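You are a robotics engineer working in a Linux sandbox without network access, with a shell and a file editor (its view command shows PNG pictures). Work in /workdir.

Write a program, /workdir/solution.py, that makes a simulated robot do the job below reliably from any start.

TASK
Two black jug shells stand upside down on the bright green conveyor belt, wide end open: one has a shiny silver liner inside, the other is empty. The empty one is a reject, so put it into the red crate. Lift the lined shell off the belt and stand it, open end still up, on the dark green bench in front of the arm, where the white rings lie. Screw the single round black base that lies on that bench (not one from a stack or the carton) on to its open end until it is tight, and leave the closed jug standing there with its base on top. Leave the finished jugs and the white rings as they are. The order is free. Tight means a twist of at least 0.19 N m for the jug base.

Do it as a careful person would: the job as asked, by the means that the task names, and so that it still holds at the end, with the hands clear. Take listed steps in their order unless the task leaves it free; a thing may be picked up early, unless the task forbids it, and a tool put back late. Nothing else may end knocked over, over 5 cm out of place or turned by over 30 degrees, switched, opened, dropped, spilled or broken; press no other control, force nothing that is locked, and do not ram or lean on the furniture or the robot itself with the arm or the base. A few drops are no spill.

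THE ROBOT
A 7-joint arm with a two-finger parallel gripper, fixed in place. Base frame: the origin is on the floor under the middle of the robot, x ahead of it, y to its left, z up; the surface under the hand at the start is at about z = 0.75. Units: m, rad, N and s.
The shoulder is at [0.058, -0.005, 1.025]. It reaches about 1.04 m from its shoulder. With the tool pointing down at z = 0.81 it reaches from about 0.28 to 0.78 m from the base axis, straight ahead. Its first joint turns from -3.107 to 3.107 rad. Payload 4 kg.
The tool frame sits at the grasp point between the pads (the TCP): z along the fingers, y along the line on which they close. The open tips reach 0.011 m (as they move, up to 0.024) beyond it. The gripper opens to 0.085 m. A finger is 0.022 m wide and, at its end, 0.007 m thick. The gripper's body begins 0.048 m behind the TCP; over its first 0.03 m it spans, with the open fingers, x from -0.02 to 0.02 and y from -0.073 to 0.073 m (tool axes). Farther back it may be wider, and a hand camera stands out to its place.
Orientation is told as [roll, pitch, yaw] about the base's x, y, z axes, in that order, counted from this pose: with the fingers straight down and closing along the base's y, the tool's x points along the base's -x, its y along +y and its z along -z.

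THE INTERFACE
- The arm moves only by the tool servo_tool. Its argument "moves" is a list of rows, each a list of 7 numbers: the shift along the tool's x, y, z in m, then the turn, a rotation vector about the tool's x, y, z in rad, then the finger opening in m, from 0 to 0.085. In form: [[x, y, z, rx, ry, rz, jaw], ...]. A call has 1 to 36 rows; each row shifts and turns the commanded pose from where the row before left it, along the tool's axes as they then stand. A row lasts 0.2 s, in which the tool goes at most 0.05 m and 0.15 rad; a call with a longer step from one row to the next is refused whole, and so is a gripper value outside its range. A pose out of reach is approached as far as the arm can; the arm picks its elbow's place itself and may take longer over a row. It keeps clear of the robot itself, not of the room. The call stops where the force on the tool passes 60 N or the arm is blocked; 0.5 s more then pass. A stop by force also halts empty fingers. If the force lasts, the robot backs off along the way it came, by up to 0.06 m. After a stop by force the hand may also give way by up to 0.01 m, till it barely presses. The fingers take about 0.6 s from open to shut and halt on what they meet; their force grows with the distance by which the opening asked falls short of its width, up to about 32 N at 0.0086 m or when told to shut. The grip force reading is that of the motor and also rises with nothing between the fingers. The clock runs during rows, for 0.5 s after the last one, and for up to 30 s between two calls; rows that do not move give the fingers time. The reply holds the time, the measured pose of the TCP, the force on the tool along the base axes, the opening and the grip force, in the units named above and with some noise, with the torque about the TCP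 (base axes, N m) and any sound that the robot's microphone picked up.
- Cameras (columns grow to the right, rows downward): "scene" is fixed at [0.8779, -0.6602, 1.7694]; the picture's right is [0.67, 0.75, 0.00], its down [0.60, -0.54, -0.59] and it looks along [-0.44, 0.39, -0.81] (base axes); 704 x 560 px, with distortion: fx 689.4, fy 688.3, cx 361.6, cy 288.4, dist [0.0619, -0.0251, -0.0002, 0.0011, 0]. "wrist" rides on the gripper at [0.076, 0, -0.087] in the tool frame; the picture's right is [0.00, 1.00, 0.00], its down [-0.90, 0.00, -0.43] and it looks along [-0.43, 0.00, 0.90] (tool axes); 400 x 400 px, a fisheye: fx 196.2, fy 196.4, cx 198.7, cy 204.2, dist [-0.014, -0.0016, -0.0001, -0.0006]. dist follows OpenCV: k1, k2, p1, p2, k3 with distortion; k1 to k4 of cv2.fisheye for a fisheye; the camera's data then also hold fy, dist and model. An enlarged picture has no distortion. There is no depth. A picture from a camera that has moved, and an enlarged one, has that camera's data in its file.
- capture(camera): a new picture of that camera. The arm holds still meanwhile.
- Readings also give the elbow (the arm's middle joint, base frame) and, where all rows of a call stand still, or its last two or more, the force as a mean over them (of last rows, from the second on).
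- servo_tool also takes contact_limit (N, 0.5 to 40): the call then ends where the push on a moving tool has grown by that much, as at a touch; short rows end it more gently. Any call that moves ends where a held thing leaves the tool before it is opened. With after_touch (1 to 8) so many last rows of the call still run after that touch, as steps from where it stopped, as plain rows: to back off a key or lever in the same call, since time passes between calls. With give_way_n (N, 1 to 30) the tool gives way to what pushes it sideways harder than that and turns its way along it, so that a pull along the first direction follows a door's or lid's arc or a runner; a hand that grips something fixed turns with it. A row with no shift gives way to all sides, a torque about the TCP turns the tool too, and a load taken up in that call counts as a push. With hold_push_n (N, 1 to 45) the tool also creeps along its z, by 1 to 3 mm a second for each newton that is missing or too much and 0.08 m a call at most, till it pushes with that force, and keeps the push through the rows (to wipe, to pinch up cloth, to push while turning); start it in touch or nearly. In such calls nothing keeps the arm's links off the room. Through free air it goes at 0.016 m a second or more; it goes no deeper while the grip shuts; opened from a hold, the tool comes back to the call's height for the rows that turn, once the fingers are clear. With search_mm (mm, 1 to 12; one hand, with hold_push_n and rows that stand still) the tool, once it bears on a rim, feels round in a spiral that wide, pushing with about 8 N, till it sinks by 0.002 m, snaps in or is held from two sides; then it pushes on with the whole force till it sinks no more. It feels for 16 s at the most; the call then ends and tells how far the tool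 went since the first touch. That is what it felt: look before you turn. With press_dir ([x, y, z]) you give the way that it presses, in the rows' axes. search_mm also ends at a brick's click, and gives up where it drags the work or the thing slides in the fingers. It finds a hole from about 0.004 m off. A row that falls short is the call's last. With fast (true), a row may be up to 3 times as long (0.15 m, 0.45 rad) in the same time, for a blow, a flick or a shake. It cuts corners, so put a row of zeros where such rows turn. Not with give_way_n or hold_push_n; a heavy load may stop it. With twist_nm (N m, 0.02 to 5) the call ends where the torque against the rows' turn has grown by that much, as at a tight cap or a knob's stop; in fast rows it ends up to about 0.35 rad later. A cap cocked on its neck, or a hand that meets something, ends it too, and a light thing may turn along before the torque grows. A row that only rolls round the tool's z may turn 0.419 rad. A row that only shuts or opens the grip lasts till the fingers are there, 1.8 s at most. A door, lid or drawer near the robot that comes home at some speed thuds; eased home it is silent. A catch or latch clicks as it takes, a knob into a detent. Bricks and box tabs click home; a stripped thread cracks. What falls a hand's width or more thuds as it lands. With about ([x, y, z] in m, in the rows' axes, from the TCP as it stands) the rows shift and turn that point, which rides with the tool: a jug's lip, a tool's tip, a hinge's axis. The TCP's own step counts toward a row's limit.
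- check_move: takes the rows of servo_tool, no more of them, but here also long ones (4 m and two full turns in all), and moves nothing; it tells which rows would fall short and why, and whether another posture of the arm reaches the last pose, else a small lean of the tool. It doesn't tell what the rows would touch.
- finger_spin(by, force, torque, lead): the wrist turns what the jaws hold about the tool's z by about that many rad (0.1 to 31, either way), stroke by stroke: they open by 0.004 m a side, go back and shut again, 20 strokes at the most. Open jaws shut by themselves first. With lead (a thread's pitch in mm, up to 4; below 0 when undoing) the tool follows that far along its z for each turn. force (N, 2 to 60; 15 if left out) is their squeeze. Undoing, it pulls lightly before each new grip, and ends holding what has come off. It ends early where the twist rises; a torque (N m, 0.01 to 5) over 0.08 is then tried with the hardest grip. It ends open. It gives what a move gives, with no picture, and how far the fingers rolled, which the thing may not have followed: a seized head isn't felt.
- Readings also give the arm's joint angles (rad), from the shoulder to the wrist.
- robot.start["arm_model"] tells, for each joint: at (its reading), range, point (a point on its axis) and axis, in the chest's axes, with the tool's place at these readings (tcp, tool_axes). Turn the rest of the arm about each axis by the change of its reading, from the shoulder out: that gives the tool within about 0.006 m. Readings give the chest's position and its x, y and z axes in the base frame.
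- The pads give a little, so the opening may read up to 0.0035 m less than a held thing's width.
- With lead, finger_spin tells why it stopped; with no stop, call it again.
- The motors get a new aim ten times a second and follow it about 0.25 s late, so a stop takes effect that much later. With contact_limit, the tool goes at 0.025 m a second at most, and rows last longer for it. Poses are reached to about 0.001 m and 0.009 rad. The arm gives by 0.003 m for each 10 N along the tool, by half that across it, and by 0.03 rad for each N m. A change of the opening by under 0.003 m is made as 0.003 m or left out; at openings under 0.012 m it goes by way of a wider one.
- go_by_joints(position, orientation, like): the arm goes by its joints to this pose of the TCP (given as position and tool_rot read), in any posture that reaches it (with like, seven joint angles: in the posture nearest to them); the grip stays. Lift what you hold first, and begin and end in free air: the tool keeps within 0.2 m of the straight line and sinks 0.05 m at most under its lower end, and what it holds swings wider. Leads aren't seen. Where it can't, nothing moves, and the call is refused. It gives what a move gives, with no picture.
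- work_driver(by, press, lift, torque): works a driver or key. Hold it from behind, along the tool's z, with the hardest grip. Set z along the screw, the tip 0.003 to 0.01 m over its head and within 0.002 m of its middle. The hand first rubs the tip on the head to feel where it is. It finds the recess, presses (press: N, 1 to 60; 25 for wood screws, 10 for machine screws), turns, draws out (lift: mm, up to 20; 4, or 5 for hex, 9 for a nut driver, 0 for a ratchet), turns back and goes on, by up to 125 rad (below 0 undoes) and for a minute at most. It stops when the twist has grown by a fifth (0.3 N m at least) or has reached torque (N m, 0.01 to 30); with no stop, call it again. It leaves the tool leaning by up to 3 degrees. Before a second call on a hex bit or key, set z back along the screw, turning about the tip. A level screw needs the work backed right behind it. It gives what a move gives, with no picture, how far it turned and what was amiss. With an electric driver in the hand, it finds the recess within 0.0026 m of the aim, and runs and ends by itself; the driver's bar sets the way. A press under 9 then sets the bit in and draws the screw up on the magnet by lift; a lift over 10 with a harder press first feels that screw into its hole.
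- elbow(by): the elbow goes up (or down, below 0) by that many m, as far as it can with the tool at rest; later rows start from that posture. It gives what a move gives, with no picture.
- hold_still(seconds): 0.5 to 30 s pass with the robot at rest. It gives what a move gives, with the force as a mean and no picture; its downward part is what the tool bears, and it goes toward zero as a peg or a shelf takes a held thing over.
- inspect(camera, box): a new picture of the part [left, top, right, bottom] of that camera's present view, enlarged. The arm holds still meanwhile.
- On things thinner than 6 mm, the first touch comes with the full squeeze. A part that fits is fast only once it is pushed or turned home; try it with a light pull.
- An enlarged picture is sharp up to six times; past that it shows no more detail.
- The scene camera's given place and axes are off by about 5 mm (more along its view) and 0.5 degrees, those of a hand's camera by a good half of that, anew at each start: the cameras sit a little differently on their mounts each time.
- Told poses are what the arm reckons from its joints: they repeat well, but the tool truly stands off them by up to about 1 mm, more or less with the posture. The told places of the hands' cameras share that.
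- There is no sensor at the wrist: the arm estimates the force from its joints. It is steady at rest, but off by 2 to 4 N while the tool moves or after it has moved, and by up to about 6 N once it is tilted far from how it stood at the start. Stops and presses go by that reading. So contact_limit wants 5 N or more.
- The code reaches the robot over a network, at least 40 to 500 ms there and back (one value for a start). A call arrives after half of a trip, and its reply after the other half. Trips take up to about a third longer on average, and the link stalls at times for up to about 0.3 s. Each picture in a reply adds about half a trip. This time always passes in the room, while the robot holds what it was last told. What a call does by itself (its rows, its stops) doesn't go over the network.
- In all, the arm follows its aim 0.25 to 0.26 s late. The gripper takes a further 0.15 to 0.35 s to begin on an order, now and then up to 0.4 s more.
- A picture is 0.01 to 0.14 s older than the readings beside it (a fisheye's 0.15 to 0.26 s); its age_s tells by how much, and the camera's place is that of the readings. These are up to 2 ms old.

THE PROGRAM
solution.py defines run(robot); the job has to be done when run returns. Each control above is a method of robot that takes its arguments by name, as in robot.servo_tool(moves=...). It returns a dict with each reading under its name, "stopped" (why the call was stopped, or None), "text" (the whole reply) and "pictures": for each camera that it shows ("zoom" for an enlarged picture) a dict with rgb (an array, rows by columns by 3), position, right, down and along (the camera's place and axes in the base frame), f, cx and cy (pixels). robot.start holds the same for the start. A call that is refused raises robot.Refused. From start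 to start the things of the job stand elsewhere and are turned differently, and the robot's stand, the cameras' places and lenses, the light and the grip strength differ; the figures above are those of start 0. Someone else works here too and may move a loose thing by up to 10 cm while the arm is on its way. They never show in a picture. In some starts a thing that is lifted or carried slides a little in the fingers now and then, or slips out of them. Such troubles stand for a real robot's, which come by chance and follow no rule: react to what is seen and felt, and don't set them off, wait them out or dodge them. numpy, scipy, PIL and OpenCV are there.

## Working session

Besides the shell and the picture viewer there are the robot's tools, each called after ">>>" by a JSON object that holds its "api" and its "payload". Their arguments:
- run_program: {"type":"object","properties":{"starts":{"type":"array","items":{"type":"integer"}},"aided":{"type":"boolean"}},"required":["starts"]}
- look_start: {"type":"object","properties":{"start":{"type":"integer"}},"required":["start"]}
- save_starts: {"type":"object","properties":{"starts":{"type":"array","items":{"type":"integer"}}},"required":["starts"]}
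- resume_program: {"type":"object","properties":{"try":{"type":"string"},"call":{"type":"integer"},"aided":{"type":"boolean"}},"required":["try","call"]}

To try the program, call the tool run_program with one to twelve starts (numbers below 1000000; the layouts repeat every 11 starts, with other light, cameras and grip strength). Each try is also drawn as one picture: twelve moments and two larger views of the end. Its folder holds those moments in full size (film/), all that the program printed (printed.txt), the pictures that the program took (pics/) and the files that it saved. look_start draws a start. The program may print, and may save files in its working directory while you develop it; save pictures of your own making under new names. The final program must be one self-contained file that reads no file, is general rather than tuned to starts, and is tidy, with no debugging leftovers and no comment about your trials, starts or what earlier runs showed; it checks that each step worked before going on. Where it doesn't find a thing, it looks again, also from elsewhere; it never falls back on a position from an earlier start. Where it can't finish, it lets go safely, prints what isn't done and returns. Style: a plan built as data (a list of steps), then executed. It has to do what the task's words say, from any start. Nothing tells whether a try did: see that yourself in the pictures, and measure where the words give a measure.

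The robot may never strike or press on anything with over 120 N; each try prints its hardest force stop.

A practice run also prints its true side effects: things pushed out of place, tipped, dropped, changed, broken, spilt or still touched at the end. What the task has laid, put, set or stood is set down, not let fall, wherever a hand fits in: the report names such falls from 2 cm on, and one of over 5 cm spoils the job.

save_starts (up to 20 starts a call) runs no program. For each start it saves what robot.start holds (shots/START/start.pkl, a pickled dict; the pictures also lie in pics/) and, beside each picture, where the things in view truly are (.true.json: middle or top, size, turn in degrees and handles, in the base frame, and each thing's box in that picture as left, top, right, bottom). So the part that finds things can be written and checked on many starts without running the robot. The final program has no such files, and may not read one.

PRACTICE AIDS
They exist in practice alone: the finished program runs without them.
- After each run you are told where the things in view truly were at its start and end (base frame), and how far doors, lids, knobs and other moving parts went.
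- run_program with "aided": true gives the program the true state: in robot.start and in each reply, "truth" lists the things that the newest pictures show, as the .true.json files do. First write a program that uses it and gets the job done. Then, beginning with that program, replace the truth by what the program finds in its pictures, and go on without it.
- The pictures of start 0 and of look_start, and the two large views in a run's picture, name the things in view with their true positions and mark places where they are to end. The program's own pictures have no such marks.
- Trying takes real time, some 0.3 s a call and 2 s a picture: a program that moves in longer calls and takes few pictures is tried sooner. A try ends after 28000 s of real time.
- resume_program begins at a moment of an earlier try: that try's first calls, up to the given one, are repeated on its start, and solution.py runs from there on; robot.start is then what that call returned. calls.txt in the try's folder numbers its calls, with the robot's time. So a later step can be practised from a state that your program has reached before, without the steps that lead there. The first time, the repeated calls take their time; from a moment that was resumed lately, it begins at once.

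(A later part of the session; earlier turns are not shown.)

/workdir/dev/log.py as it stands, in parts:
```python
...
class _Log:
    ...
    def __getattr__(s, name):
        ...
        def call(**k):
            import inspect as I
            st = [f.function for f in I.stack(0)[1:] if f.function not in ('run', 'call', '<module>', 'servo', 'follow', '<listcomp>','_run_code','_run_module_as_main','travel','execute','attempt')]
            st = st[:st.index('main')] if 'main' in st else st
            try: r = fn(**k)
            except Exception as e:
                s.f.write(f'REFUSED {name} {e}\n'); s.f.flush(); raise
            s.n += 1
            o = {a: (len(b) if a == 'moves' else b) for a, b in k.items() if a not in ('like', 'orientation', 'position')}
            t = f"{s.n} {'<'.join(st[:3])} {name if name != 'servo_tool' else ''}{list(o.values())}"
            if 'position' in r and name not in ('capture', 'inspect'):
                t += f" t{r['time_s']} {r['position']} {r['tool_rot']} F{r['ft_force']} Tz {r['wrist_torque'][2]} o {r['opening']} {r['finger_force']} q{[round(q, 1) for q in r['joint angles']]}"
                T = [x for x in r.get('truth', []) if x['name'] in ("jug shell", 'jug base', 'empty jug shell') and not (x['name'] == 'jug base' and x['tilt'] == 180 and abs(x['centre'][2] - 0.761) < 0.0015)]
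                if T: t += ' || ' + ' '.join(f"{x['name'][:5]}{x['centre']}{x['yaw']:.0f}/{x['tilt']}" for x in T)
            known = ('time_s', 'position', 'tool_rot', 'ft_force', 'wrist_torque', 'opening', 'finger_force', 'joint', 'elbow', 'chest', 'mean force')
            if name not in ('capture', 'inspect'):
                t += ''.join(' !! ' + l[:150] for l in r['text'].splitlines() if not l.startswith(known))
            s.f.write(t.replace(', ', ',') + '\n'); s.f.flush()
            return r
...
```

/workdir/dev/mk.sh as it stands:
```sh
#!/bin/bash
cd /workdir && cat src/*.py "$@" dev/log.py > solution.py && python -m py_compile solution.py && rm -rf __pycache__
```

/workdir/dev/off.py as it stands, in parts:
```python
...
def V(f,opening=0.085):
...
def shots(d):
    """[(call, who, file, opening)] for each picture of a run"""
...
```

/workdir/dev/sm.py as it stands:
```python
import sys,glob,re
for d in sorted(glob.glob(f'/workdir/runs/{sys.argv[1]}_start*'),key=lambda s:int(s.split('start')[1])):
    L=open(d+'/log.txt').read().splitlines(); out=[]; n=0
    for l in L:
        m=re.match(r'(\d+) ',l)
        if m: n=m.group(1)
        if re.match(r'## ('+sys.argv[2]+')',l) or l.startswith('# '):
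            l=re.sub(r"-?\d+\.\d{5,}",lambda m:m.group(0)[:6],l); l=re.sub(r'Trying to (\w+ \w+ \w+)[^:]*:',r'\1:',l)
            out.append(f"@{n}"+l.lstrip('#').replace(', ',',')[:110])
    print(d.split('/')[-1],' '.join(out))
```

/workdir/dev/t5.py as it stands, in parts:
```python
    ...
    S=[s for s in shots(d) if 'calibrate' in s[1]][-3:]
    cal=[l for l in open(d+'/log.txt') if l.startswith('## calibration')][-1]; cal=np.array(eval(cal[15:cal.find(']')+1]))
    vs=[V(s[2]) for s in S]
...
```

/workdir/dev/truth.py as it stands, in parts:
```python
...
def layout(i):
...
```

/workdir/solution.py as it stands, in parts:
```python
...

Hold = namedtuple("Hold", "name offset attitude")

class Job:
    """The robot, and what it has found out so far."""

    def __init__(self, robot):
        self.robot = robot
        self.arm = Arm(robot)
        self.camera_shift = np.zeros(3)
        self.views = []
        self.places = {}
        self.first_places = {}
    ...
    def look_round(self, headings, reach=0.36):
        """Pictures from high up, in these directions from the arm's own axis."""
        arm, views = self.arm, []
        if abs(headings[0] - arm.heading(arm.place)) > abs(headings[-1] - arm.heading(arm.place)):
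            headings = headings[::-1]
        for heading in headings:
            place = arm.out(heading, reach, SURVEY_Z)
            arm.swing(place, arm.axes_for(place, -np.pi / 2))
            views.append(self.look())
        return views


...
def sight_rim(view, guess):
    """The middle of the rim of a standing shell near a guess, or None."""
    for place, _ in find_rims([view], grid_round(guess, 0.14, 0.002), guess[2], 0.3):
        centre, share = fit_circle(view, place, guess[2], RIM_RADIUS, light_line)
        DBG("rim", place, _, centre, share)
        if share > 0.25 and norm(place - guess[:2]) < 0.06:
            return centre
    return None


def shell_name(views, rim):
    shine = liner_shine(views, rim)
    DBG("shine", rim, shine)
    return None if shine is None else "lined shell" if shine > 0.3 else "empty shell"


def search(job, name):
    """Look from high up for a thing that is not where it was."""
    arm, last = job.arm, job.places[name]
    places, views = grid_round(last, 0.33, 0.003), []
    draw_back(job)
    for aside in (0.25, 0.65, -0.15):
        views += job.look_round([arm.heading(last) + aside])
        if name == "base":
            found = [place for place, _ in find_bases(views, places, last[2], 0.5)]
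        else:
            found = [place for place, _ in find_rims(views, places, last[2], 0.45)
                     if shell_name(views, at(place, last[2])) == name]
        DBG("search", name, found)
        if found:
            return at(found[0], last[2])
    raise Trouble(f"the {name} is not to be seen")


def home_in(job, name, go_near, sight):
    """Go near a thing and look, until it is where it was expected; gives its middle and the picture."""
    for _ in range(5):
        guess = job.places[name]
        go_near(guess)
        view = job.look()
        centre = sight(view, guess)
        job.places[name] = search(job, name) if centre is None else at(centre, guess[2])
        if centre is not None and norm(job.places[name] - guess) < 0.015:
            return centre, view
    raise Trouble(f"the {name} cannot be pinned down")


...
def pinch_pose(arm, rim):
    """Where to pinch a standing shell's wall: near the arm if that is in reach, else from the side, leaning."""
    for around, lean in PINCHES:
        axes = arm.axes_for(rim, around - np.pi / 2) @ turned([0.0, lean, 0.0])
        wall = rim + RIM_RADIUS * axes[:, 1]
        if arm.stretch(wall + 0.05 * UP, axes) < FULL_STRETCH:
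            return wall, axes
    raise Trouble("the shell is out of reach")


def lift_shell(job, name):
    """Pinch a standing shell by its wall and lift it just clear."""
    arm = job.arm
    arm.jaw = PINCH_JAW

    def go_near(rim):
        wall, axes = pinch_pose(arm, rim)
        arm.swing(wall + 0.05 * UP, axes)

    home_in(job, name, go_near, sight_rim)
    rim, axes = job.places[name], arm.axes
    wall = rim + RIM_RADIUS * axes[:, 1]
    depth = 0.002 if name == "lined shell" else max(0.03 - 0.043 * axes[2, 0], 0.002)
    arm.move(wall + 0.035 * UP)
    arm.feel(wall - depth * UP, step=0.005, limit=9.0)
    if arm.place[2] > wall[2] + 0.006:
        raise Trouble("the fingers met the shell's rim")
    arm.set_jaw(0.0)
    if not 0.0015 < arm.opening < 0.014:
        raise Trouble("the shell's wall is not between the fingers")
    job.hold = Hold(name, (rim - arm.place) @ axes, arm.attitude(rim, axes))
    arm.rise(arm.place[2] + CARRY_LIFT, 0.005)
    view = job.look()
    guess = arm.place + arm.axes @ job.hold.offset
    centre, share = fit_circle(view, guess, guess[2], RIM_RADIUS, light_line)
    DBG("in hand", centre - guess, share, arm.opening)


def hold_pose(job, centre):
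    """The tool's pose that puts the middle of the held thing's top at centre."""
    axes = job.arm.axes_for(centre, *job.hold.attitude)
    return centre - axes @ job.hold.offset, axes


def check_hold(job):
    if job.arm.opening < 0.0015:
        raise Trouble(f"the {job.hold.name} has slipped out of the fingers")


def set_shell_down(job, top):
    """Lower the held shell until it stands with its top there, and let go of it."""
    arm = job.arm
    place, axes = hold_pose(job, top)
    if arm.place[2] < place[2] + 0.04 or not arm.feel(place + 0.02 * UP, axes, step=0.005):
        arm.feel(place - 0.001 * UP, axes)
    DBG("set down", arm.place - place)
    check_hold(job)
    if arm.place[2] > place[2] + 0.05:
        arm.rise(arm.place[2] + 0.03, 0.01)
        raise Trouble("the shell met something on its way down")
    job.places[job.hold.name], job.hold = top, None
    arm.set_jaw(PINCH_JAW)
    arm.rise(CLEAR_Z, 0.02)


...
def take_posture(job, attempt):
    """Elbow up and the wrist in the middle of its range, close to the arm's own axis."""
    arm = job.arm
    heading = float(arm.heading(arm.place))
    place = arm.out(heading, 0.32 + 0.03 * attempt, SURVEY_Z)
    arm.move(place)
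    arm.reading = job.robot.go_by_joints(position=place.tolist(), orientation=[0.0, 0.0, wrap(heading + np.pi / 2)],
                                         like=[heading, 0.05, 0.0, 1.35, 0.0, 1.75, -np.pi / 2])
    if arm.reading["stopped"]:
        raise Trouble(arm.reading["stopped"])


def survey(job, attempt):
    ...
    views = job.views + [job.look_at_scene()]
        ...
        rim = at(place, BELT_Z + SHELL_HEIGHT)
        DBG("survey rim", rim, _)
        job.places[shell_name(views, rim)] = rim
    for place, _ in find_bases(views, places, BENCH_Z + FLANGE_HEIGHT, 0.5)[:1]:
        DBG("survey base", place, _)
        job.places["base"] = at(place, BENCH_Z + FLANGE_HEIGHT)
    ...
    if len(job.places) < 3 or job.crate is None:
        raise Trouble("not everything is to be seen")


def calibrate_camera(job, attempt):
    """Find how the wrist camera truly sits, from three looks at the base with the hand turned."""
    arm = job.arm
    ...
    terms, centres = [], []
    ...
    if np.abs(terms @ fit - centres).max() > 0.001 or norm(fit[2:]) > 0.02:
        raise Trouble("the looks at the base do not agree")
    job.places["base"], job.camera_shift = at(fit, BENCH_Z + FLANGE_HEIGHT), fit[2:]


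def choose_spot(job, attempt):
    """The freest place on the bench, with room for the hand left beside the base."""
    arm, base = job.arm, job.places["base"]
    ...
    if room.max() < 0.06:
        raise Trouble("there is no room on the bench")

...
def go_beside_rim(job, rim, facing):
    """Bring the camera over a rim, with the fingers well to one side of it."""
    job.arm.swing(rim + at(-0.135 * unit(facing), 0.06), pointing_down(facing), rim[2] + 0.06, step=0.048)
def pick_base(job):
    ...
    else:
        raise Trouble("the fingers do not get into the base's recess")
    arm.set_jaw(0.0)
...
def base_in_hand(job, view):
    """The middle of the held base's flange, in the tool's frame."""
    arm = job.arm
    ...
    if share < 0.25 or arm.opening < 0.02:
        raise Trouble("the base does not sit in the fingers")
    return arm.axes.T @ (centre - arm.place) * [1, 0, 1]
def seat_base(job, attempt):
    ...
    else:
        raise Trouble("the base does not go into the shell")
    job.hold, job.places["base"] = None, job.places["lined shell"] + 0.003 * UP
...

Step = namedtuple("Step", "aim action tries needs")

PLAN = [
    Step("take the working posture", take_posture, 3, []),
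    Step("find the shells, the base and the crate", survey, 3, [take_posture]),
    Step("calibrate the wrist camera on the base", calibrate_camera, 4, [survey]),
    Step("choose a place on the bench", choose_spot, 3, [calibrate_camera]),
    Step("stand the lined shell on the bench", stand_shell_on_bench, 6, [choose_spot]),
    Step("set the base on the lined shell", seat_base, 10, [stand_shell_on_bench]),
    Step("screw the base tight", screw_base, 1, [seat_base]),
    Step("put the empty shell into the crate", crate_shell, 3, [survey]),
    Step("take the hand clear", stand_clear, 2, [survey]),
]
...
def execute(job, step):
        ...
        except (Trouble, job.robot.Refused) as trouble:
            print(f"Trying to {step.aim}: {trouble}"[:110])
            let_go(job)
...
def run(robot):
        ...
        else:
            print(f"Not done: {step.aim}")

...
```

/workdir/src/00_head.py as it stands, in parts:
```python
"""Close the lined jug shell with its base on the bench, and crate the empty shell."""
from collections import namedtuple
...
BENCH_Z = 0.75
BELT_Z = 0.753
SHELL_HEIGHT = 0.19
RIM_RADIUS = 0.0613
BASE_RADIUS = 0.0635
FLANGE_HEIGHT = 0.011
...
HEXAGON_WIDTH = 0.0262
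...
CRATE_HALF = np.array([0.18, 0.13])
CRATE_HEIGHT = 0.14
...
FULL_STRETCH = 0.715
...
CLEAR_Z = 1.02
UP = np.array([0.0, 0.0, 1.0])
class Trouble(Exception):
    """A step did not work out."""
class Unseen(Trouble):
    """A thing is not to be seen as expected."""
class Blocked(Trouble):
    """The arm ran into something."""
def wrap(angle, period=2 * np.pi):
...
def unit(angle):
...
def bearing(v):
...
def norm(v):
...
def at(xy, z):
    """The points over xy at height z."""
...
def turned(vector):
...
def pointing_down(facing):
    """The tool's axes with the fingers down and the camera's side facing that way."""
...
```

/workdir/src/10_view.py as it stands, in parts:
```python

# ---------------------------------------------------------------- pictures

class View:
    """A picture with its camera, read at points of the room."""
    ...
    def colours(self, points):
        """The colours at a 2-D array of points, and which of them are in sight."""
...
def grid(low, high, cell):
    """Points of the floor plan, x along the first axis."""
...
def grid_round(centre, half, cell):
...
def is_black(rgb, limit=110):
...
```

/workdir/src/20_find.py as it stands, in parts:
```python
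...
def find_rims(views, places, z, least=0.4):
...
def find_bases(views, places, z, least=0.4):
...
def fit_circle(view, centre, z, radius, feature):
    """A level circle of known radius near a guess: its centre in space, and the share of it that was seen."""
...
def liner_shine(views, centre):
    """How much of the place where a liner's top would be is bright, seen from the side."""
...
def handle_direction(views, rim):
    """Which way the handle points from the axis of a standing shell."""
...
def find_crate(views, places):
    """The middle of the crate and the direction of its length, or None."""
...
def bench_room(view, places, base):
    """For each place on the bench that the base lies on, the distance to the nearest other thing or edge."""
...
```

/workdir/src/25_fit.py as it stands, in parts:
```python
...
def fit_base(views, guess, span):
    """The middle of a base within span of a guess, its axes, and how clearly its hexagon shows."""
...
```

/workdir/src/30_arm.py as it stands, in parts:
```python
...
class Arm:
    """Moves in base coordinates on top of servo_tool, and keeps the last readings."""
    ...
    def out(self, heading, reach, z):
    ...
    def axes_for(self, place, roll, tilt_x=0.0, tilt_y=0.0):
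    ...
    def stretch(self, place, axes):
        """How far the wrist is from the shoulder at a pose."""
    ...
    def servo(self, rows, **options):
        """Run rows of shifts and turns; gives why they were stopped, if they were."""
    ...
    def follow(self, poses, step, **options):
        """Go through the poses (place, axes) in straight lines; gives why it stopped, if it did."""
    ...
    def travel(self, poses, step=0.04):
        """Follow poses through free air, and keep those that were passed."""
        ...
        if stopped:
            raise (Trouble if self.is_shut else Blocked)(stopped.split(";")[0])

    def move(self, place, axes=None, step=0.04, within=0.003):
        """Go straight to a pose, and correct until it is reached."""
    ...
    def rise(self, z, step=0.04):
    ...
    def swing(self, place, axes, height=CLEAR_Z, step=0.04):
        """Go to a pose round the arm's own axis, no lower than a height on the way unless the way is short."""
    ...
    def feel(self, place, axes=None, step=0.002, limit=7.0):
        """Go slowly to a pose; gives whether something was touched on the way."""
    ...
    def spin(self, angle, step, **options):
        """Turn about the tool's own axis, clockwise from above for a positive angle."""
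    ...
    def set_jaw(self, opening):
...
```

```bash
cd /workdir && sed -i 's/raise (Trouble if self.is_shut else Blocked)/raise (Trouble if "left the tool" in stopped else Blocked)/' src/30_arm.py && cat > src/40_job.py <<'EOF'


# ---------------------------------------------------------------- looking

ROOM_PLAN = ((-0.25, -0.85), (1.0, 0.75))
SURVEY_Z = 1.19
PINCH_JAW = 0.024
HEXAGON_JAW = 0.03
WIDE_JAW = 0.085
WRIST_RANGE = 2.6
SEATED_FLANGE = 0.0044
HEXAGON_GRIP = 0.023
CARRY_LIFT = 0.025
SURE_TWIST = 0.25
LINED, EMPTY, BASE = "lined shell", "empty shell", "base"

Hold = namedtuple("Hold", "name offset attitude")


class Job:
    """The robot, and what it has found out so far."""

    def __init__(self, robot):
        self.robot = robot
        self.arm = Arm(robot)
        self.camera_shift = np.zeros(3)
        self.places = {}
        self.first_places = {}
        self.crate = None
        self.bench = None
        self.hold = None
        self.loose_height = None

    def look(self):
        axes = self.arm.axes
        picture = self.robot.capture(camera="wrist")["pictures"]["wrist"]
        return View(picture, (axes, self.arm.opening), axes @ self.camera_shift)

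    def look_at_scene(self):
        return View(self.robot.capture(camera="scene")["pictures"]["scene"])

    def look_round(self, headings, reach=0.36):
        """Pictures from high up, in these directions from the arm's own axis."""
        arm, views = self.arm, []
        if arm.reach(arm.place) > 0.45:
            place = arm.out(arm.heading(arm.place), 0.4, 1.12)
            arm.swing(place, arm.axes_for(place, np.clip(arm.roll, -WRIST_RANGE, WRIST_RANGE)))
        if abs(headings[0] - arm.heading(arm.place)) > abs(headings[-1] - arm.heading(arm.place)):
            headings = headings[::-1]
        for heading in headings:
            place = arm.out(heading, reach, SURVEY_Z)
            arm.swing(place, arm.axes_for(place, -np.pi / 2))
            views.append(self.look())
        return views

    def look_towards(self, place, aside=0.2):
        return self.look_round([self.arm.heading(place) + aside])[0]


def sight_base(view, guess):
    """The middle of the level base's flange near a guess, or None."""
    for place, _ in find_bases([view], grid_round(guess, 0.2, 0.002), guess[2], 0.3):
        centre, share = fit_circle(view, place, guess[2], BASE_RADIUS, rising_edge)
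        DBG("base", place, _, centre, share)
        if share > 0.3:
            return centre
    return None


def sight_rim(view, guess):
    """The middle of the rim of a standing shell near a guess, or None."""
    for place, _ in find_rims([view], grid_round(guess, 0.16, 0.002), guess[2], 0.3):
        centre, share = fit_circle(view, place, guess[2], RIM_RADIUS, light_line)
        DBG("rim", place, _, centre, share)
        if share > 0.25 and norm(place - guess[:2]) < 0.085:
            return centre
    return None


def shell_name(views, rim):
    shine = liner_shine(views, rim)
    DBG("shine", rim, shine)
    return None if shine is None else LINED if shine > 0.3 else EMPTY


def search(job, name):
    """Look from high up for a thing that is not where it was."""
    last = job.places[name]
    places, views = grid_round(last, 0.33, 0.003), []
    for aside in (0.25, 0.65, -0.15):
        views.append(job.look_towards(last, aside))
        if name == BASE:
            found = [place for place, _ in find_bases(views, places, last[2], 0.45)]
        else:
            found = [place for place, _ in find_rims(views, places, last[2], 0.45)
                     if shell_name(views, at(place, last[2])) == name]
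        DBG("search", name, found)
        if found:
            return at(found[0], last[2])
    raise Unseen(f"the {name} is not to be seen")


def home_in(job, name, go_near, sight):
    """Go near a thing and look, until it is where it was expected; gives its middle and the picture."""
    for _ in range(4):
        guess = job.places[name]
        go_near(guess)
        view = job.look()
        centre = sight(view, guess)
        job.places[name] = search(job, name) if centre is None else at(centre, guess[2])
        if centre is not None and norm(job.places[name] - guess) < 0.015:
            return centre, view
    raise Unseen(f"the {name} cannot be pinned down")


# ---------------------------------------------------------------- holding things

def take_hold(job, name, centre, upright, widths):
    """Shut the fingers on a thing whose top is at centre, and which stands upright when the tool has those axes."""
    arm = job.arm
    arm.set_jaw(0.0)
    if not widths[0] < arm.opening < widths[1]:
        raise Trouble(f"the fingers have not got hold of the {name}")
    job.hold = Hold(name, (centre - arm.place) @ arm.axes, arm.attitude(centre, upright))
    arm.trail = [(arm.place, arm.axes)]


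def held_centre(job):
    return job.arm.place + job.arm.axes @ job.hold.offset


def hold_pose(job, centre):
    """The tool's pose that puts the middle of the held thing's top at centre."""
    axes = job.arm.axes_for(centre, *job.hold.attitude)
    return centre - axes @ job.hold.offset, axes


def check_hold(job):
    if job.arm.is_shut:
        raise Trouble(f"the {job.hold.name} has slipped out of the fingers")


def let_go(job):
    """Take what the hand still holds back the way it came, or note where it was lost; then lift the hand."""
    arm, hold = job.arm, job.hold
    DBG(job.look() and job.look_at_scene() and "pictures")
    if hold and not arm.is_shut:
        first, way_back = arm.trail[0], arm.trail[:0:-1]
        if not (way_back and arm.follow(way_back, 0.02)):
            arm.feel(*first)
    if hold:
        job.places[hold.name], job.hold = at(held_centre(job), job.first_places[hold.name][2]), None
    arm.set_jaw(min(WIDE_JAW, max(PINCH_JAW, arm.opening + 0.004)))
    arm.ease_off()
    arm.rise(CLEAR_Z, 0.02)


# ---------------------------------------------------------------- handling the shells

PINCHES = np.radians([[25, 0], [60, 12], [65, 24], [70, 36], [75, 48]])


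def pinch_pose(arm, rim):
    """Where to pinch a standing shell's wall: near the arm if that is in reach, else from the side, leaning."""
    for around, lean in PINCHES:
        axes = arm.axes_for(rim, around - np.pi / 2) @ turned([0.0, lean, 0.0])
        wall = rim + RIM_RADIUS * axes[:, 1]
        if arm.stretch(wall + 0.05 * UP, axes) < FULL_STRETCH:
            return wall, axes
    raise Trouble("the shell is out of reach")


def lift_shell(job, name):
    """Pinch a standing shell by its wall and lift it just clear."""
    arm = job.arm
    arm.jaw = PINCH_JAW

    def go_near(rim):
        wall, axes = pinch_pose(arm, rim)
        arm.swing(wall + 0.05 * UP, axes)

    rim, _ = home_in(job, name, go_near, sight_rim)
    rim[2] = np.clip(rim[2] - 0.001, BENCH_Z + SHELL_HEIGHT, BELT_Z + SHELL_HEIGHT + 0.01)
    axes = arm.axes
    wall = rim + RIM_RADIUS * axes[:, 1]
    depth = 0.002 if name == LINED else max(0.03 - 0.043 * axes[2, 0], 0.002)
    arm.move(wall + 0.035 * UP)
    arm.feel(wall - depth * UP, step=0.005, limit=9.0)
    if arm.place[2] > wall[2] + 0.008:
        raise Trouble("the fingers met the shell's rim")
    take_hold(job, name, rim, axes, (0.0015, 0.014))
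    arm.rise(arm.place[2] + CARRY_LIFT, 0.005)
    guess = held_centre(job)
    centre, share = fit_circle(job.look(), guess, guess[2], RIM_RADIUS, light_line)
    DBG("in hand", centre - guess, share, arm.opening)
    if share > 0.3 and centre[2] < guess[2] - 0.01:
        raise Trouble(f"the {name} has slid down in the fingers")


def set_shell_down(job, top):
    """Lower the held shell until it stands with its top there, and let go of it."""
    arm = job.arm
    place, axes = hold_pose(job, top)
    if arm.place[2] < place[2] + 0.04 or not arm.feel(place + 0.02 * UP, axes, step=0.005):
        arm.feel(place - 0.003 * UP, axes)
    DBG("set down", arm.place - place)
    check_hold(job)
    if arm.place[2] > place[2] + 0.05:
        raise Trouble("the shell met something on its way down")
    job.places[job.hold.name], job.hold = top, None
    arm.set_jaw(PINCH_JAW)
    arm.rise(CLEAR_Z, 0.02)


def go_beside_rim(job, rim, facing):
    """Bring the camera over a rim, with the fingers well to one side of it."""
    job.arm.swing(rim + at(-0.14 * unit(facing), 0.06), pointing_down(facing), rim[2] + 0.06, step=0.048)


def free_spot(job):
    """The freest place on the bench, with room for the hand left beside the base."""
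    places, room = job.bench
    from_base = norm(places - job.places[BASE][:2])
    room = np.minimum(room, from_base - 0.115) * (from_base < 0.3) * (np.abs(job.arm.reach(places) - 0.45) < 0.1)
    DBG("room", room.max(), places[np.unravel_index(room.argmax(), room.shape)])
    if room.max() < 0.06:
        raise Trouble("there is no room on the bench")
    return at(places[np.unravel_index(room.argmax(), room.shape)], BENCH_Z + SHELL_HEIGHT)


def shell_is_in_crate(job):
    centre, turn = job.crate
    floor = centre + grid(0.04 - CRATE_HALF, CRATE_HALF - 0.04, 0.004) @ turned(-turn * UP)[:2, :2]
    rgb, seen = job.look_towards(centre).colours(at(floor, BENCH_Z))
    DBG("crate floor", np.mean(is_black(rgb) & seen), seen.mean())
    return np.mean(is_black(rgb) & seen) > 0.1


# ---------------------------------------------------------------- handling the base

def measure_base(job, guess, roll, span):
    """The middle and the axes of the base, from two looks; None if it is not within span of the guess."""
    arm, views = job.arm, []
    arm.jaw = WIDE_JAW
    for turn in np.clip(roll, -2, 2) + np.array([0.6, -0.6]) * (1 if arm.roll > roll else -1):
        arm.swing(guess + 0.065 * UP, arm.axes_for(guess, turn))
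        views.append(job.look())
    centre, axes, clearness = fit_base(views, guess, span)
    DBG("measured", centre, np.degrees(np.arccos(axes[2, 2])), clearness)
    if clearness < 0.4:
        return None
    job.places[BASE] = centre
    return centre, turned(bearing(axes[:, 0]) * UP) if norm(axes[:2, 2]) < 0.03 else axes


def flange_height(job, pose):
    """How high the base sits over the lined shell's rim; infinite unless it sits level on it."""
    if pose is None or pose[1][2, 2] < 0.9993 or norm(pose[0] - job.places[LINED]) > 0.015:
        return np.inf
    job.places[LINED] = at(pose[0], BENCH_Z + SHELL_HEIGHT)
    return pose[0][2] - job.places[LINED][2]


def look_on_shell(job):
    return measure_base(job, job.places[LINED] + 0.008 * UP, job.arm.roll, 0.06)


def find_base_on_bench(job):
    """Find the base again, and set the shell up anew if it has fallen or stands too close to the base."""
    rim = sight_rim(job.look(), job.places[LINED])
    job.places[BASE] = at(job.places[BASE], BENCH_Z + FLANGE_HEIGHT)
    job.places[BASE] = search(job, BASE)
    if rim is None or norm(rim[:2] - job.places[BASE][:2]) < 0.125:
        stand_shell_on_bench(job, 0)


def pick_base(job):
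    """Take the base by the hexagon in its recess and lift it just clear."""
    arm, guess = job.arm, job.places[BASE]
    to_shell = (job.places[LINED] - guess)[:2]
    roll = wrap(bearing(to_shell) + np.pi * (norm(to_shell) < 0.19) - arm.heading(guess))
    pose = measure_base(job, guess, roll, 0.03)
    if pose is None:
        raise Unseen("the base is not where it was")
    centre, base = pose
    axes = max((base @ pointing_down((k + 0.5) * np.pi / 3) for k in range(6)),
               key=lambda option: option[:, 0] @ arm.axes_for(centre, np.clip(roll, -2, 2))[:, 0])
    normal = base[:, 2]
    arm.jaw = HEXAGON_JAW
    for aside in (0.0, 0.0012, -0.0012, 0.0024, -0.0024):
        grip = centre + aside * axes[:, 1] + HEXAGON_GRIP * normal
        arm.move(grip + 0.009 * normal, axes, within=0.0008)
        arm.feel(grip - 0.001 * normal, axes, step=0.001)
        DBG("recess", aside, arm.place - grip)
        if (arm.place - grip) @ normal < 0.0015:
            break
        arm.move(grip + 0.009 * normal, axes)
    else:
        raise Trouble("the fingers do not get into the base's recess")
    level = pointing_down(bearing(axes[:, 0]))
    take_hold(job, BASE, centre, level, (HEXAGON_WIDTH - 0.003, HEXAGON_WIDTH + 0.003))
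    arm.move(arm.place + at(-0.02 * normal, CARRY_LIFT + BASE_RADIUS * norm(normal[:2])), axes, step=0.005)


def base_in_hand(job, view):
    """The middle of the held base's flange, in the tool's frame."""
    arm, guess = job.arm, held_centre(job)
    centre, share = fit_circle(view, guess, guess[2], BASE_RADIUS, rising_edge)
    DBG("held", arm.axes.T @ (centre - arm.place), share)
    if share < 0.25 or arm.opening < 0.02:
        raise Trouble("the base does not sit in the fingers")
    return arm.axes.T @ (centre - arm.place) * [1, 0, 1]


def put_base_on_shell(job):
    """Carry the held base low to the shell, up beside it, and lower it into the open end."""
    arm, rim = job.arm, job.places[LINED]
    heading = arm.heading(rim)
    facing = heading + np.clip(wrap(bearing(rim - job.first_places[BASE]) - heading), -2, 2)
    axes = pointing_down(facing)
    if arm.place[2] < rim[2]:
        arm.move(at(rim[:2] + 0.19 * unit(bearing(arm.place - rim)), arm.place[2]))
        arm.swing(arm.place, axes)
    _, view = home_in(job, LINED, lambda rim: go_beside_rim(job, rim, facing), sight_rim)
    seat = job.places[LINED] + SEATED_FLANGE * UP - axes @ base_in_hand(job, view)
    for aside in [np.zeros(2), *(0.002 * unit(np.radians([0, 180, 90, 270]))), *(0.004 * unit(np.arange(6.0)))]:
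        arm.move(seat + at(aside, 0.016), axes)
        arm.feel(seat + at(aside, -0.006), axes)
        DBG("seated", arm.place - seat)
        check_hold(job)
        if arm.place[2] < seat[2] + 0.0025:
            break
    else:
        raise Trouble("the base does not go into the shell")
    job.hold = None
    arm.set_jaw(HEXAGON_JAW + 0.001)
    arm.ease_off()


def press_on_base(job, roll):
    """Set the spread fingertips on the seated base."""
    arm = job.arm
    arm.jaw = WIDE_JAW
    flange, _ = home_in(job, BASE, lambda base: arm.swing(base + 0.045 * UP, arm.axes_for(base, roll)), sight_base)
    job.places[LINED] = at(flange, BENCH_Z + SHELL_HEIGHT)
    arm.move(flange + 0.022 * UP, within=0.001)
    arm.feel(flange + 0.01 * UP)


def twist_base(job, push):
    """Turn the base on under a push until the whole jug turns along; gives the twist that it then bears."""
    arm, twists = job.arm, []
    press_on_base(job, WRIST_RANGE)
    arm.servo([np.zeros(6)] * 5, hold_push_n=push)
    while arm.roll > -WRIST_RANGE and (len(twists) < 14 or np.mean(twists[-12:]) < SURE_TWIST):
        arm.spin(0.1 if sum(twists[-2:]) > 0.3 else 0.29, 0.1, hold_push_n=push, twist_nm=0.7)
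        twists.append(arm.reading["wrist_torque"][2])
        if len(twists) > 30:
            break
    arm.ease_off()
    DBG("twists", push, twists, np.mean(twists[-12:]))
    return np.mean(twists[-12:])


# ---------------------------------------------------------------- the steps

def take_posture(job, attempt):
    """Elbow up and the wrist in the middle of its range, close to the arm's own axis."""
    arm = job.arm
    heading = float(arm.heading(arm.place))
    place = arm.out(heading, 0.32 + 0.03 * attempt, SURVEY_Z)
    arm.move(place)
    arm.reading = job.robot.go_by_joints(position=place.tolist(), orientation=[0.0, 0.0, wrap(heading + np.pi / 2)],
                                         like=[heading, 0.05, 0.0, 1.35, 0.0, 1.75, -np.pi / 2])
    if arm.reading["stopped"]:
        raise Blocked(arm.reading["stopped"])


def survey(job, attempt):
    views = job.look_round(np.arange(-1.4, 0.8, 0.7) + 0.23 * attempt, 0.36 + 0.02 * attempt) + [job.look_at_scene()]
    places = grid(*ROOM_PLAN, 0.003)
    for place, _ in find_rims(views, places, BELT_Z + SHELL_HEIGHT, 0.45)[:2]:
        rim = at(place, BELT_Z + SHELL_HEIGHT)
        DBG("survey rim", rim, _)
        job.places[shell_name(views, rim)] = rim
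    for place, _ in find_bases(views, places, BENCH_Z + FLANGE_HEIGHT, 0.5)[:1]:
        DBG("survey base", place, _)
        job.places[BASE] = at(place, BENCH_Z + FLANGE_HEIGHT)
    job.crate = find_crate(views, grid(*ROOM_PLAN, 0.005)) or job.crate
    job.first_places = dict(job.places)
    if not {LINED, EMPTY, BASE} <= set(job.places) or job.crate is None:
        raise Unseen("not everything is to be seen")


def calibrate_camera(job, attempt):
    """Find how the wrist camera truly sits, from three looks at the base with the hand turned."""
    arm = job.arm
    arm.jaw, job.camera_shift = WIDE_JAW, np.zeros(3)
    terms, centres = [], []
    for roll in np.array([0.0, 1.25, 2.5]) - 0.1 * attempt:
        centre, _ = home_in(job, BASE, lambda base: arm.swing(base + 0.045 * UP, arm.axes_for(base, roll)), sight_base)
        centres.append(centre - (BENCH_Z + FLANGE_HEIGHT) * UP)
        terms.append(np.hstack([np.eye(3)[:, :2], -arm.axes]))
    terms, centres = np.vstack(terms), np.hstack(centres)
    fit = np.linalg.lstsq(terms, centres, rcond=None)[0]
    DBG("calibration", fit, terms @ fit - centres)
    if np.abs(terms @ fit - centres).max() > 0.001 or norm(fit[2:]) > 0.02:
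        raise Trouble("the looks at the base do not agree")
    job.places[BASE] = job.first_places[BASE] = at(fit, BENCH_Z + FLANGE_HEIGHT)
    job.camera_shift = fit[2:]


def map_bench(job, attempt):
    base = job.places[BASE]
    view = job.look_towards((base + job.places[LINED]) / 2, 0.2 * attempt)
    places = grid_round(base, 0.45, 0.003)
    job.bench = places, bench_room(view, places, base)
    free_spot(job)


def stand_shell_on_bench(job, attempt):
    """Carry the lined shell low to the bench, with its handle turned out of the base's way."""
    arm, rim = job.arm, free_spot(job)
    views = [job.look_towards(job.places[LINED]), job.look_at_scene()]
    lift_shell(job, LINED)
    from_base = handle_direction(views, job.places[LINED]) - bearing(job.places[BASE] - rim)
    options = [arm.attitude(rim, turned(wrap(side - from_base) * UP) @ arm.axes) for side in (-np.pi / 2, np.pi / 2)]
    if norm(job.hold.attitude[1:]) < 0.1:
        attitude = min(options, key=lambda option: abs(option[0] - arm.roll) + 9 * (abs(option[0]) > WRIST_RANGE))
        job.hold = job.hold._replace(attitude=attitude)
    arm.move(*hold_pose(job, at(rim, BELT_Z + SHELL_HEIGHT + CARRY_LIFT)), step=0.02)
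    set_shell_down(job, rim)
    home_in(job, LINED, lambda rim: arm.swing(rim + 0.06 * UP, arm.axes, rim[2] + 0.06), sight_rim)


def seat_base(job, attempt):
    pose = look_on_shell(job) if attempt else None
    if flange_height(job, pose) > SEATED_FLANGE + 0.002:
        if attempt and pose is None:
            find_base_on_bench(job)
        pick_base(job)
        put_base_on_shell(job)
        pose = look_on_shell(job)
    job.loose_height = flange_height(job, pose)
    DBG("loose", job.loose_height)
    if job.loose_height > SEATED_FLANGE + 0.002:
        raise Trouble("the base does not sit level in the shell")


def run_base_down(job, attempt):
    """Spin the base down its thread under a light push; after a miss, turn it back first."""
    arm = job.arm
    for way in (-1, 1) if attempt else (1,):
        press_on_base(job, way * WRIST_RANGE)
        arm.spin(2 * way * WRIST_RANGE, 0.2, hold_push_n=12)
        arm.ease_off()


def tighten_base(job, attempt):
    if twist_base(job, min(33 + 6 * attempt, 45)) < SURE_TWIST:
        raise Trouble("the base does not bear enough twist")
    check_jug(job, attempt)


def check_jug(job, attempt):
    height = flange_height(job, look_on_shell(job))
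    DBG("sink", job.loose_height - height)
    if height > job.loose_height - 0.002:
        raise Trouble("the base is not seen drawn down on the standing shell")


def crate_shell(job, attempt):
    """Carry the empty shell low along the belt to open space, then up and round into the crate."""
    arm = job.arm
    if attempt and shell_is_in_crate(job):
        return
    lift_shell(job, EMPTY)
    start, top = job.first_places[LINED], BENCH_Z + CRATE_HEIGHT + SHELL_HEIGHT + 0.045
    heading, reach = arm.heading(start) + 0.05, arm.reach(start) - 0.06
    arm.move(*hold_pose(job, arm.out(heading, reach, start[2] + CARRY_LIFT)), step=0.02)
    way = [arm.out(heading, reach - 0.02, top), arm.out(heading + 0.2, 0.42, top),
           arm.out(arm.heading(job.crate[0]), 0.42, top), at(job.crate[0], top)]
    arm.travel([hold_pose(job, place) for place in way], 0.048)
    job.crate = find_crate([job.look()], grid_round(job.crate[0], 0.4, 0.005)) or job.crate
    arm.move(*hold_pose(job, at(job.crate[0], top)))
    set_shell_down(job, at(job.crate[0], BELT_Z + SHELL_HEIGHT))
    if not shell_is_in_crate(job):
        raise Trouble("the shell is not to be seen in the crate")


def stand_clear(job, attempt):
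    job.look_towards(job.places[LINED], 0.5)


# ---------------------------------------------------------------- the plan

Step = namedtuple("Step", "aim action tries needs")

PLAN = [
    Step("take the working posture", take_posture, 3, []),
    Step("find the shells, the base and the crate", survey, 3, [take_posture]),
    Step("calibrate the wrist camera on the base", calibrate_camera, 4, [survey]),
    Step("find room on the bench", map_bench, 3, [calibrate_camera]),
    Step("stand the lined shell on the bench", stand_shell_on_bench, 6, [map_bench]),
    Step("set the base on the lined shell", seat_base, 10, [stand_shell_on_bench]),
    Step("run the base down its thread", run_base_down, 3, [seat_base]),
    Step("screw the base tight", tighten_base, 3, [run_base_down]),
    Step("put the empty shell into the crate", crate_shell, 3, [stand_shell_on_bench]),
    Step("see that the closed jug still stands", check_jug, 2, [tighten_base]),
    Step("take the hand clear", stand_clear, 2, [survey]),
]


def execute(job, step):
    knocks = 0
    for attempt in range(step.tries):
        try:
            step.action(job, attempt)
            return True
        except (Trouble, job.robot.Refused) as trouble:
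            print(f"Trying to {step.aim}: {trouble}"[:110])
            knocks += isinstance(trouble, Blocked)
        try:
            let_go(job)
        except (Trouble, job.robot.Refused) as trouble:
            print(f"Trying to let go: {trouble}"[:110])
        if knocks > 1:
            break
    return False


def run(robot):
    job, done = Job(robot), []
    for step in PLAN:
        if all(need in done for need in step.needs) and execute(job, step):
            done.append(step.action)
        else:
            print(f"Not done: {step.aim}")
EOF
cat >> src/30_arm.py <<'EOF'

    def ease_off(self):
        """Draw the open fingers back along their own length."""
        for _ in range(2):
            if not self.servo([[0, 0, -0.005, 0, 0, 0]] * 6):
                break
EOF
cat > dev/t1.py <<'EOF'
exec(open('/workdir/dev/off.py').read())
ims=[]
class J: pass
for d in sorted(glob.glob('/workdir/runs/01[568]_start*')):
    S=shots(d); c=[s for s in S if 'choose_spot' in s[1]]
    s=int(d.split('start')[1]); lay=layout(s)
    v=V(c[0][2]); base=at(lay['base'],0.761); pl=grid_round(base,0.45,0.003)
    j=J(); j.bench=(pl,bench_room(v,pl,base)); j.places={BASE:base}; j.arm=J(); j.arm.reach=lambda p:norm(p-[0.06,0])
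    sp=free_spot(j); print(s,np.round((sp[:2]-lay['o'])@lay['R'],3),end=' ')
    c=[x for x in S if x[1].startswith('look<crate_shell')]
    if c:
        DBG=print; r=find_crate([V(c[0][2],c[0][3])],grid_round(lay['crate'],0.4,0.005)); DBG=lambda *a:0
        print(r and (r[0]-lay['crate']))
EOF
python dev/t1.py
```

```text
0 [ 0.057 -0.003] 1 [ 0.051 -0.002] crate (0.3, None)
None
3 [ 0.051 -0.005] crate (0.3, None)
None
6 [ 0.055 -0.005] 0 [ 0.057 -0.007] crate (0.3, None)
None
1 [ 0.048 -0.002] crate (0.3, None)
None
4 [ 0.045 -0.002] crate (0.3, None)
None
6 [ 0.055 -0.005] 0 [ 0.057 -0.007] crate (np.float32(0.38354832), (array([0.542, 0.023]), np.float64(0.6283185307179586)))
[0.005 0.005]
10 [ 0.051 -0.002] crate (np.float32(0.35858032), (array([0.415, 0.27 ]), np.float64(1.5707963267948966)))
[0.005 0.   ]
5 [ 0.05  -0.001] crate (np.float32(0.40427804), (array([0.586, 0.026]), np.float64(0.7853981633974483)))
[ 0.    -0.005]
6 [ 0.055 -0.005] crate (np.float32(0.39100108), (array([0.575, 0.007]), np.float64(1.0471975511965976)))
[0.01  0.015]
8 [ 0.046 -0.001] crate (np.float32(0.3880538), (array([ 0.536, -0.013]), np.float64(0.8377580409572782)))
[0. 0.]
9 [ 0.048 -0.002] crate (0.3, None)
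None
```

```bash
cd /workdir && python - <<'EOF'
p='/workdir/src/40_job.py'; s=open(p).read()
s=s.replace('''after a miss, turn it back first."""
    arm = job.arm
    for way in (-1, 1) if attempt else (1,):
        press_on_base(job, way * WRIST_RANGE)
        arm.spin(2 * way * WRIST_RANGE, 0.2, hold_push_n=12)
        arm.ease_off()
''','''after two misses, turn it back first."""
    arm = job.arm
    for way in (-1, 1) if attempt == 2 else (1,):
        press_on_base(job, way * WRIST_RANGE)
        arm.spin(2 * way * WRIST_RANGE, 0.2, hold_push_n=12)
        arm.ease_off()
    check_jug(job, attempt)
''').replace('run_base_down, 3,','run_base_down, 4,')
open(p,'w').write(s)
EOF
dev/mk.sh
```

```text
(no output)
```

>>> {"api": "run_program", "payload": {"starts": [6,8,9,100], "aided": true}}

```text
start 6: the program ran to its end; ended at 254 s after 119 calls; force stops 0; side effects: none; picture: runs/020_start6/film.png
truly, at the start (base frame, m): empty jug shell middle [0.68, -0.346, 0.848], turned -135.0 degrees; reject crate middle [0.565, -0.008, 0.82], turned 60.0 degrees; jug shell middle [0.534, -0.484, 0.848], turned 15.0 degrees; near bench top [0.218, -0.359, 0.75], turned -135.0 degrees; silicone seal ring middle [0.313, -0.126, 0.752], turned -115.0 degrees
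truly, at the end (base frame, m): empty jug shell middle [0.578, 0.018, 0.849], turned -99.0 degrees; reject crate middle [0.565, -0.008, 0.82], turned 60.0 degrees; jug shell middle [0.265, -0.402, 0.845], turned -137.0 degrees; near bench top [0.218, -0.359, 0.75], turned -135.0 degrees; jug base middle [0.253, -0.412, 0.938], turned 135.0 degrees; pressure screw middle [0.253, -0.412, 0.938], turned to 0.0 degrees (shut 0.0, open 900.0); silicone seal ring middle [0.313, -0.126, 0.752], turned -115.0 degrees; silicone seal ring middle [0.414, -0.297, 0.752], turned -95.0 degrees
truly, parts that move: pressure screw turns from 0 (shut) to 900 (open) degrees: 0 at the start, 0 to 0.1 on the way, 0 at the end

start 8: the program ran to its end; ended at 412 s after 188 calls; force stops 0; side effects: none; picture: runs/020_start8/film.png
truly, at the start (base frame, m): empty jug shell middle [0.644, -0.381, 0.848], turned -135.0 degrees; reject crate middle [0.536, -0.013, 0.82], turned -132.0 degrees; jug shell middle [0.498, -0.52, 0.848], turned 15.0 degrees; near bench top [0.183, -0.395, 0.75], turned -135.0 degrees; silicone seal ring middle [0.277, -0.162, 0.752], turned -115.0 degrees
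truly, at the end (base frame, m): empty jug shell middle [0.544, 0.002, 0.849], turned -100.0 degrees; reject crate middle [0.536, -0.013, 0.82], turned -132.0 degrees; jug shell middle [0.219, -0.421, 0.845], turned -111.0 degrees; near bench top [0.183, -0.395, 0.75], turned -135.0 degrees; jug base middle [0.213, -0.436, 0.938], turned -82.0 degrees; pressure screw middle [0.213, -0.436, 0.938], turned to 0.5 degrees (shut 0.0, open 900.0); silicone seal ring middle [0.277, -0.162, 0.752], turned -115.0 degrees; silicone seal ring middle [0.378, -0.333, 0.752], turned -95.0 degrees
truly, parts that move: pressure screw turns from 0 (shut) to 900 (open) degrees: 0 at the start, 0 to 0.6 on the way, 0.5 at the end
Trying to set the base on the lined shell: stopped in row 4: the held thing left the tool
Trying to set the base on the lined shell: stopped in row 13: the held thing left the tool
Trying to set the base on the lined shell: stopped in row 25: the held thing left the tool

start 9: the program ran to its end; ended at 230 s after 118 calls; force stops 0; side effects: none; picture: runs/020_start9/film.png
truly, at the start (base frame, m): empty jug shell middle [0.725, 0.136, 0.848], turned -90.0 degrees; reject crate middle [0.426, 0.304, 0.82], turned -86.0 degrees; jug shell middle [0.72, -0.065, 0.848], turned 60.0 degrees; near bench top [0.408, -0.2, 0.75], turned -90.0 degrees; silicone seal ring middle [0.31, 0.031, 0.752], turned -70.0 degrees
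truly, at the end (base frame, m): empty jug shell middle [0.418, 0.327, 0.849], turned -59.0 degrees; reject crate middle [0.426, 0.304, 0.82], turned -86.0 degrees; jug shell middle [0.464, -0.187, 0.845], turned -118.0 degrees; jug base middle [0.457, -0.201, 0.938], turned -148.0 degrees; pressure screw middle [0.457, -0.201, 0.938], turned to 0.0 degrees (shut 0.0, open 900.0); silicone seal ring middle [0.503, -0.018, 0.752], turned -50.0 degrees
truly, parts that move: pressure screw turns from 0 (shut) to 900 (open) degrees: 0 at the start, 0 to 0 on the way, 0 at the end

start 100: the program ran to its end; ended at 202 s after 118 calls; force stops 0; side effects: none; picture: runs/020_start100/film.png
truly, at the start (base frame, m): empty jug shell middle [0.675, 0.236, 0.848], turned -90.0 degrees; reject crate middle [0.332, 0.404, 0.82], turned 69.0 degrees; jug shell middle [0.67, 0.035, 0.848], turned 60.0 degrees; near bench top [0.358, -0.1, 0.75], turned -90.0 degrees; silicone seal ring middle [0.632, -0.268, 0.925], turned 68.0 degrees; vacuum jug middle [0.618, -0.26, 0.855], turned -31.0 degrees; silicone seal ring middle [0.63, -0.415, 0.925], turned 105.0 degrees; vacuum jug's liner middle [0.632, -0.268, 0.847], turned 68.0 degrees; jug base middle [0.298, -0.3, 0.758], turned -90.0 degrees; vacuum jug middle [0.623, -0.4, 0.855], turned -63.0 degrees; pressure screw middle [0.298, -0.3, 0.758], turned to 0.0 degrees (shut 0.0, open 900.0); silicone seal ring middle [0.765, -0.274, 0.925], turned -6.0 degrees; vacuum jug's liner middle [0.63, -0.415, 0.847], turned 105.0 degrees; jug base middle [0.632, -0.268, 0.761], turned -31.0 degrees; silicone seal ring middle [0.29, -0.015, 0.752], turned -90.0 degrees; vacuum jug middle [0.756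, -0.262, 0.855], turned -53.0 degrees
truly, at the end (base frame, m): empty jug shell middle [0.318, 0.424, 0.849], turned -42.0 degrees; reject crate middle [0.332, 0.404, 0.82], turned 69.0 degrees; jug shell middle [0.413, -0.088, 0.845], turned -78.0 degrees; jug base middle [0.417, -0.104, 0.938], turned -169.0 degrees; pressure screw middle [0.417, -0.104, 0.938], turned to 0.0 degrees (shut 0.0, open 900.0); silicone seal ring middle [0.453, 0.082, 0.752], turned -50.0 degrees
truly, parts that move: pressure screw turns from 0 (shut) to 900 (open) degrees: 0 at the start, 0 to 0 on the way, 0 at the end
```

```bash
cd /workdir; python dev/sm.py 020 'measured|recess|seated|loose|sink|in hand|crate f|set down' | sed 's/Trying to //g'; grep -h "## twists" runs/020_*/log.txt
```

```text
020_start6 @30 in hand [-0.0029,0.0002,0.0007] 0.4111 0.0027 @32 set down [-0.0001,0.0001,0.0066] @40 measured [0.034,-0.4597,0.7614] 0.6066 0.8192 @42 recess 0.0 [0.0004,-0.0006,0.0031] @45 recess 0.0012 [0.0011,-0.0005,-0.0005] @53 seated [0.0003,0.0004,0.0007] @59 measured [0.254,-0.399,0.945] 0.3744 0.8095 @59 loose 0.005 @69 measured [0.2532,-0.4043,0.9423] 0.1057 0.8326 @69 sink 0.0027 @94 measured [0.2534,-0.4134,0.9404] 0.5979 0.9044 @94 sink 0.0046 @101 in hand [-0.0042,-0.0007,0.0021] 0.3056 0.0048 @107 set down [0.0005,-0.0,0.0011] @112 crate floor 0.2477 1.0 @116 measured [0.2532,-0.4139,0.9411] 0.1826 0.8697 @116 sink 0.0039
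020_start8 @31 in hand [-0.0023,0.0003,0.0021] 0.4 0.0045 @33 set down [-0.0002,-0.0001,-0.0026] @41 measured [-0.0012,-0.4927,0.7611] 0.8165 0.7928 @44 recess 0.0 [-0.0,-0.0002,-0.0006] @49 set the base: stopped in row 4: the held thing left the tool @58 measured [0.2219,-0.4271,0.9253] 33.8405 0.1852 @66 measured [0.0359,-0.4997,0.7604] 1.6557 0.7601 @68 recess 0.0 [-0.0002,-0.0002,-0.0] @72 set the base: stopped in row 13: the held thing left the tool @81 measured [0.2134,-0.4404,0.9249] 33.219 0.1752 @89 measured [0.0339,-0.4991,0.7609] 1.5762 0.7557 @91 recess 0.0 [-0.0,-0.0002,-0.0006] @95 set the base: stopped in row 25: the held thing left the tool @106 measured [0.2094,-0.4391,0.9216] 38.5419 0.2143 @114 measured [0.0356,-0.4929,0.7612] 0.9654 0.772 @116 recess 0.0 [-0.0006,-0.0002,-0.0005] @124 seated [-0.0003,-0.0004,-0.0002] @130 measured [0.2111,-0.4295,0.9441] 0.3687 0.7659 @130 loose 0.0041 @140 measured [0.2114,-0.4293,0.9412] 0.7161 0.8178 @140 sink 0.0029 @165 measured [0.2132,-0.4357,0.941] 1.0367 0.8729 @165 sink 0.0031 @172 in hand [-0.0038,0.0017,0.0011] 0.2056 0.0032 @177 set down [0.0001,0.0003,0.0329] @181 crate floor 0.3481 1.0 @185 measured [0.213,-0.4358,0.9412] 0.5945 0.8416 @185 sink 0.0029
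020_start9 @30 in hand [-0.001,-0.0013,0.0016] 0.4056 0.0049 @32 set down [0.0002,0.0009,-0.0027] @40 measured [0.3483,-0.399,0.7617] 0.3758 0.8344 @42 recess 0.0 [-0.0001,-0.0008,-0.0006] @50 seated [-0.0003,-0.0011,0.0007] @56 measured [0.4538,-0.1997,0.9442] 0.338 0.7651 @56 loose 0.0042 @66 measured [0.4533,-0.1987,0.9408] 1.2218 0.837 @66 sink 0.0035 @95 measured [0.4563,-0.2003,0.941] 0.388 0.8701 @95 sink 0.0033 @102 in hand [-0.0044,-0.001,0.002] 0.3 0.0029 @108 set down [0.0008,0.0006,0.003] @112 crate floor 0.3812 1.0 @116 measured [0.4564,-0.1997,0.9406] 1.2217 0.8402 @116 sink 0.0037
020_start100 @29 in hand [-0.0017,0.0004,0.0001] 0.3944 0.0032 @31 set down [0.0011,-0.0004,-0.0018] @45 measured [0.2977,-0.2994,0.7605] 0.98 0.813 @47 recess 0.0 [0.0006,-0.0002,-0.0004] @55 seated [0.0006,-0.0009,-0.0003] @61 measured [0.4116,-0.1012,0.9445] 0.6098 0.7386 @61 loose 0.0045 @71 measured [0.413,-0.1008,0.9408] 0.5006 0.7978 @71 sink 0.0037 @96 measured [0.4172,-0.1032,0.941] 0.7035 0.8553 @96 sink 0.0035 @103 in hand [-0.0011,-0.0014,-0.0014] 0.3 0.0051 @108 set down [0.0005,0.0003,0.0424] @112 crate floor 0.4764 1.0 @116 measured [0.417,-0.1028,0.9402] 0.886 0.8475 @116 sink 0.0043
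## twists 33 [0.03, -0.02, 0.46, 0.4, 0.38, 0.46, 0.26, 0.48, 0.54, 0.47, 0.43, 0.45, 0.55, 0.41] 0.4408
## twists 33 [0.07, 0.07, 0.08, 0.33, 0.5, 0.45, 0.33, 0.38, 0.44, 0.42, 0.36, 0.39, 0.44, 0.34] 0.3717
## twists 33 [0.25, 0.26, 0.37, 0.42, 0.62, 0.53, 0.57, 0.79, 0.44, 0.76, 0.64, 0.66, 0.64, 0.54] 0.5817
## twists 33 [-0.11, -0.13, 0.0, 0.12, 0.11, 0.21, 0.2, 0.33, 0.24, 0.34, 0.34, 0.37, 0.2, 0.2, 0.31, 0.34] 0.2658
```

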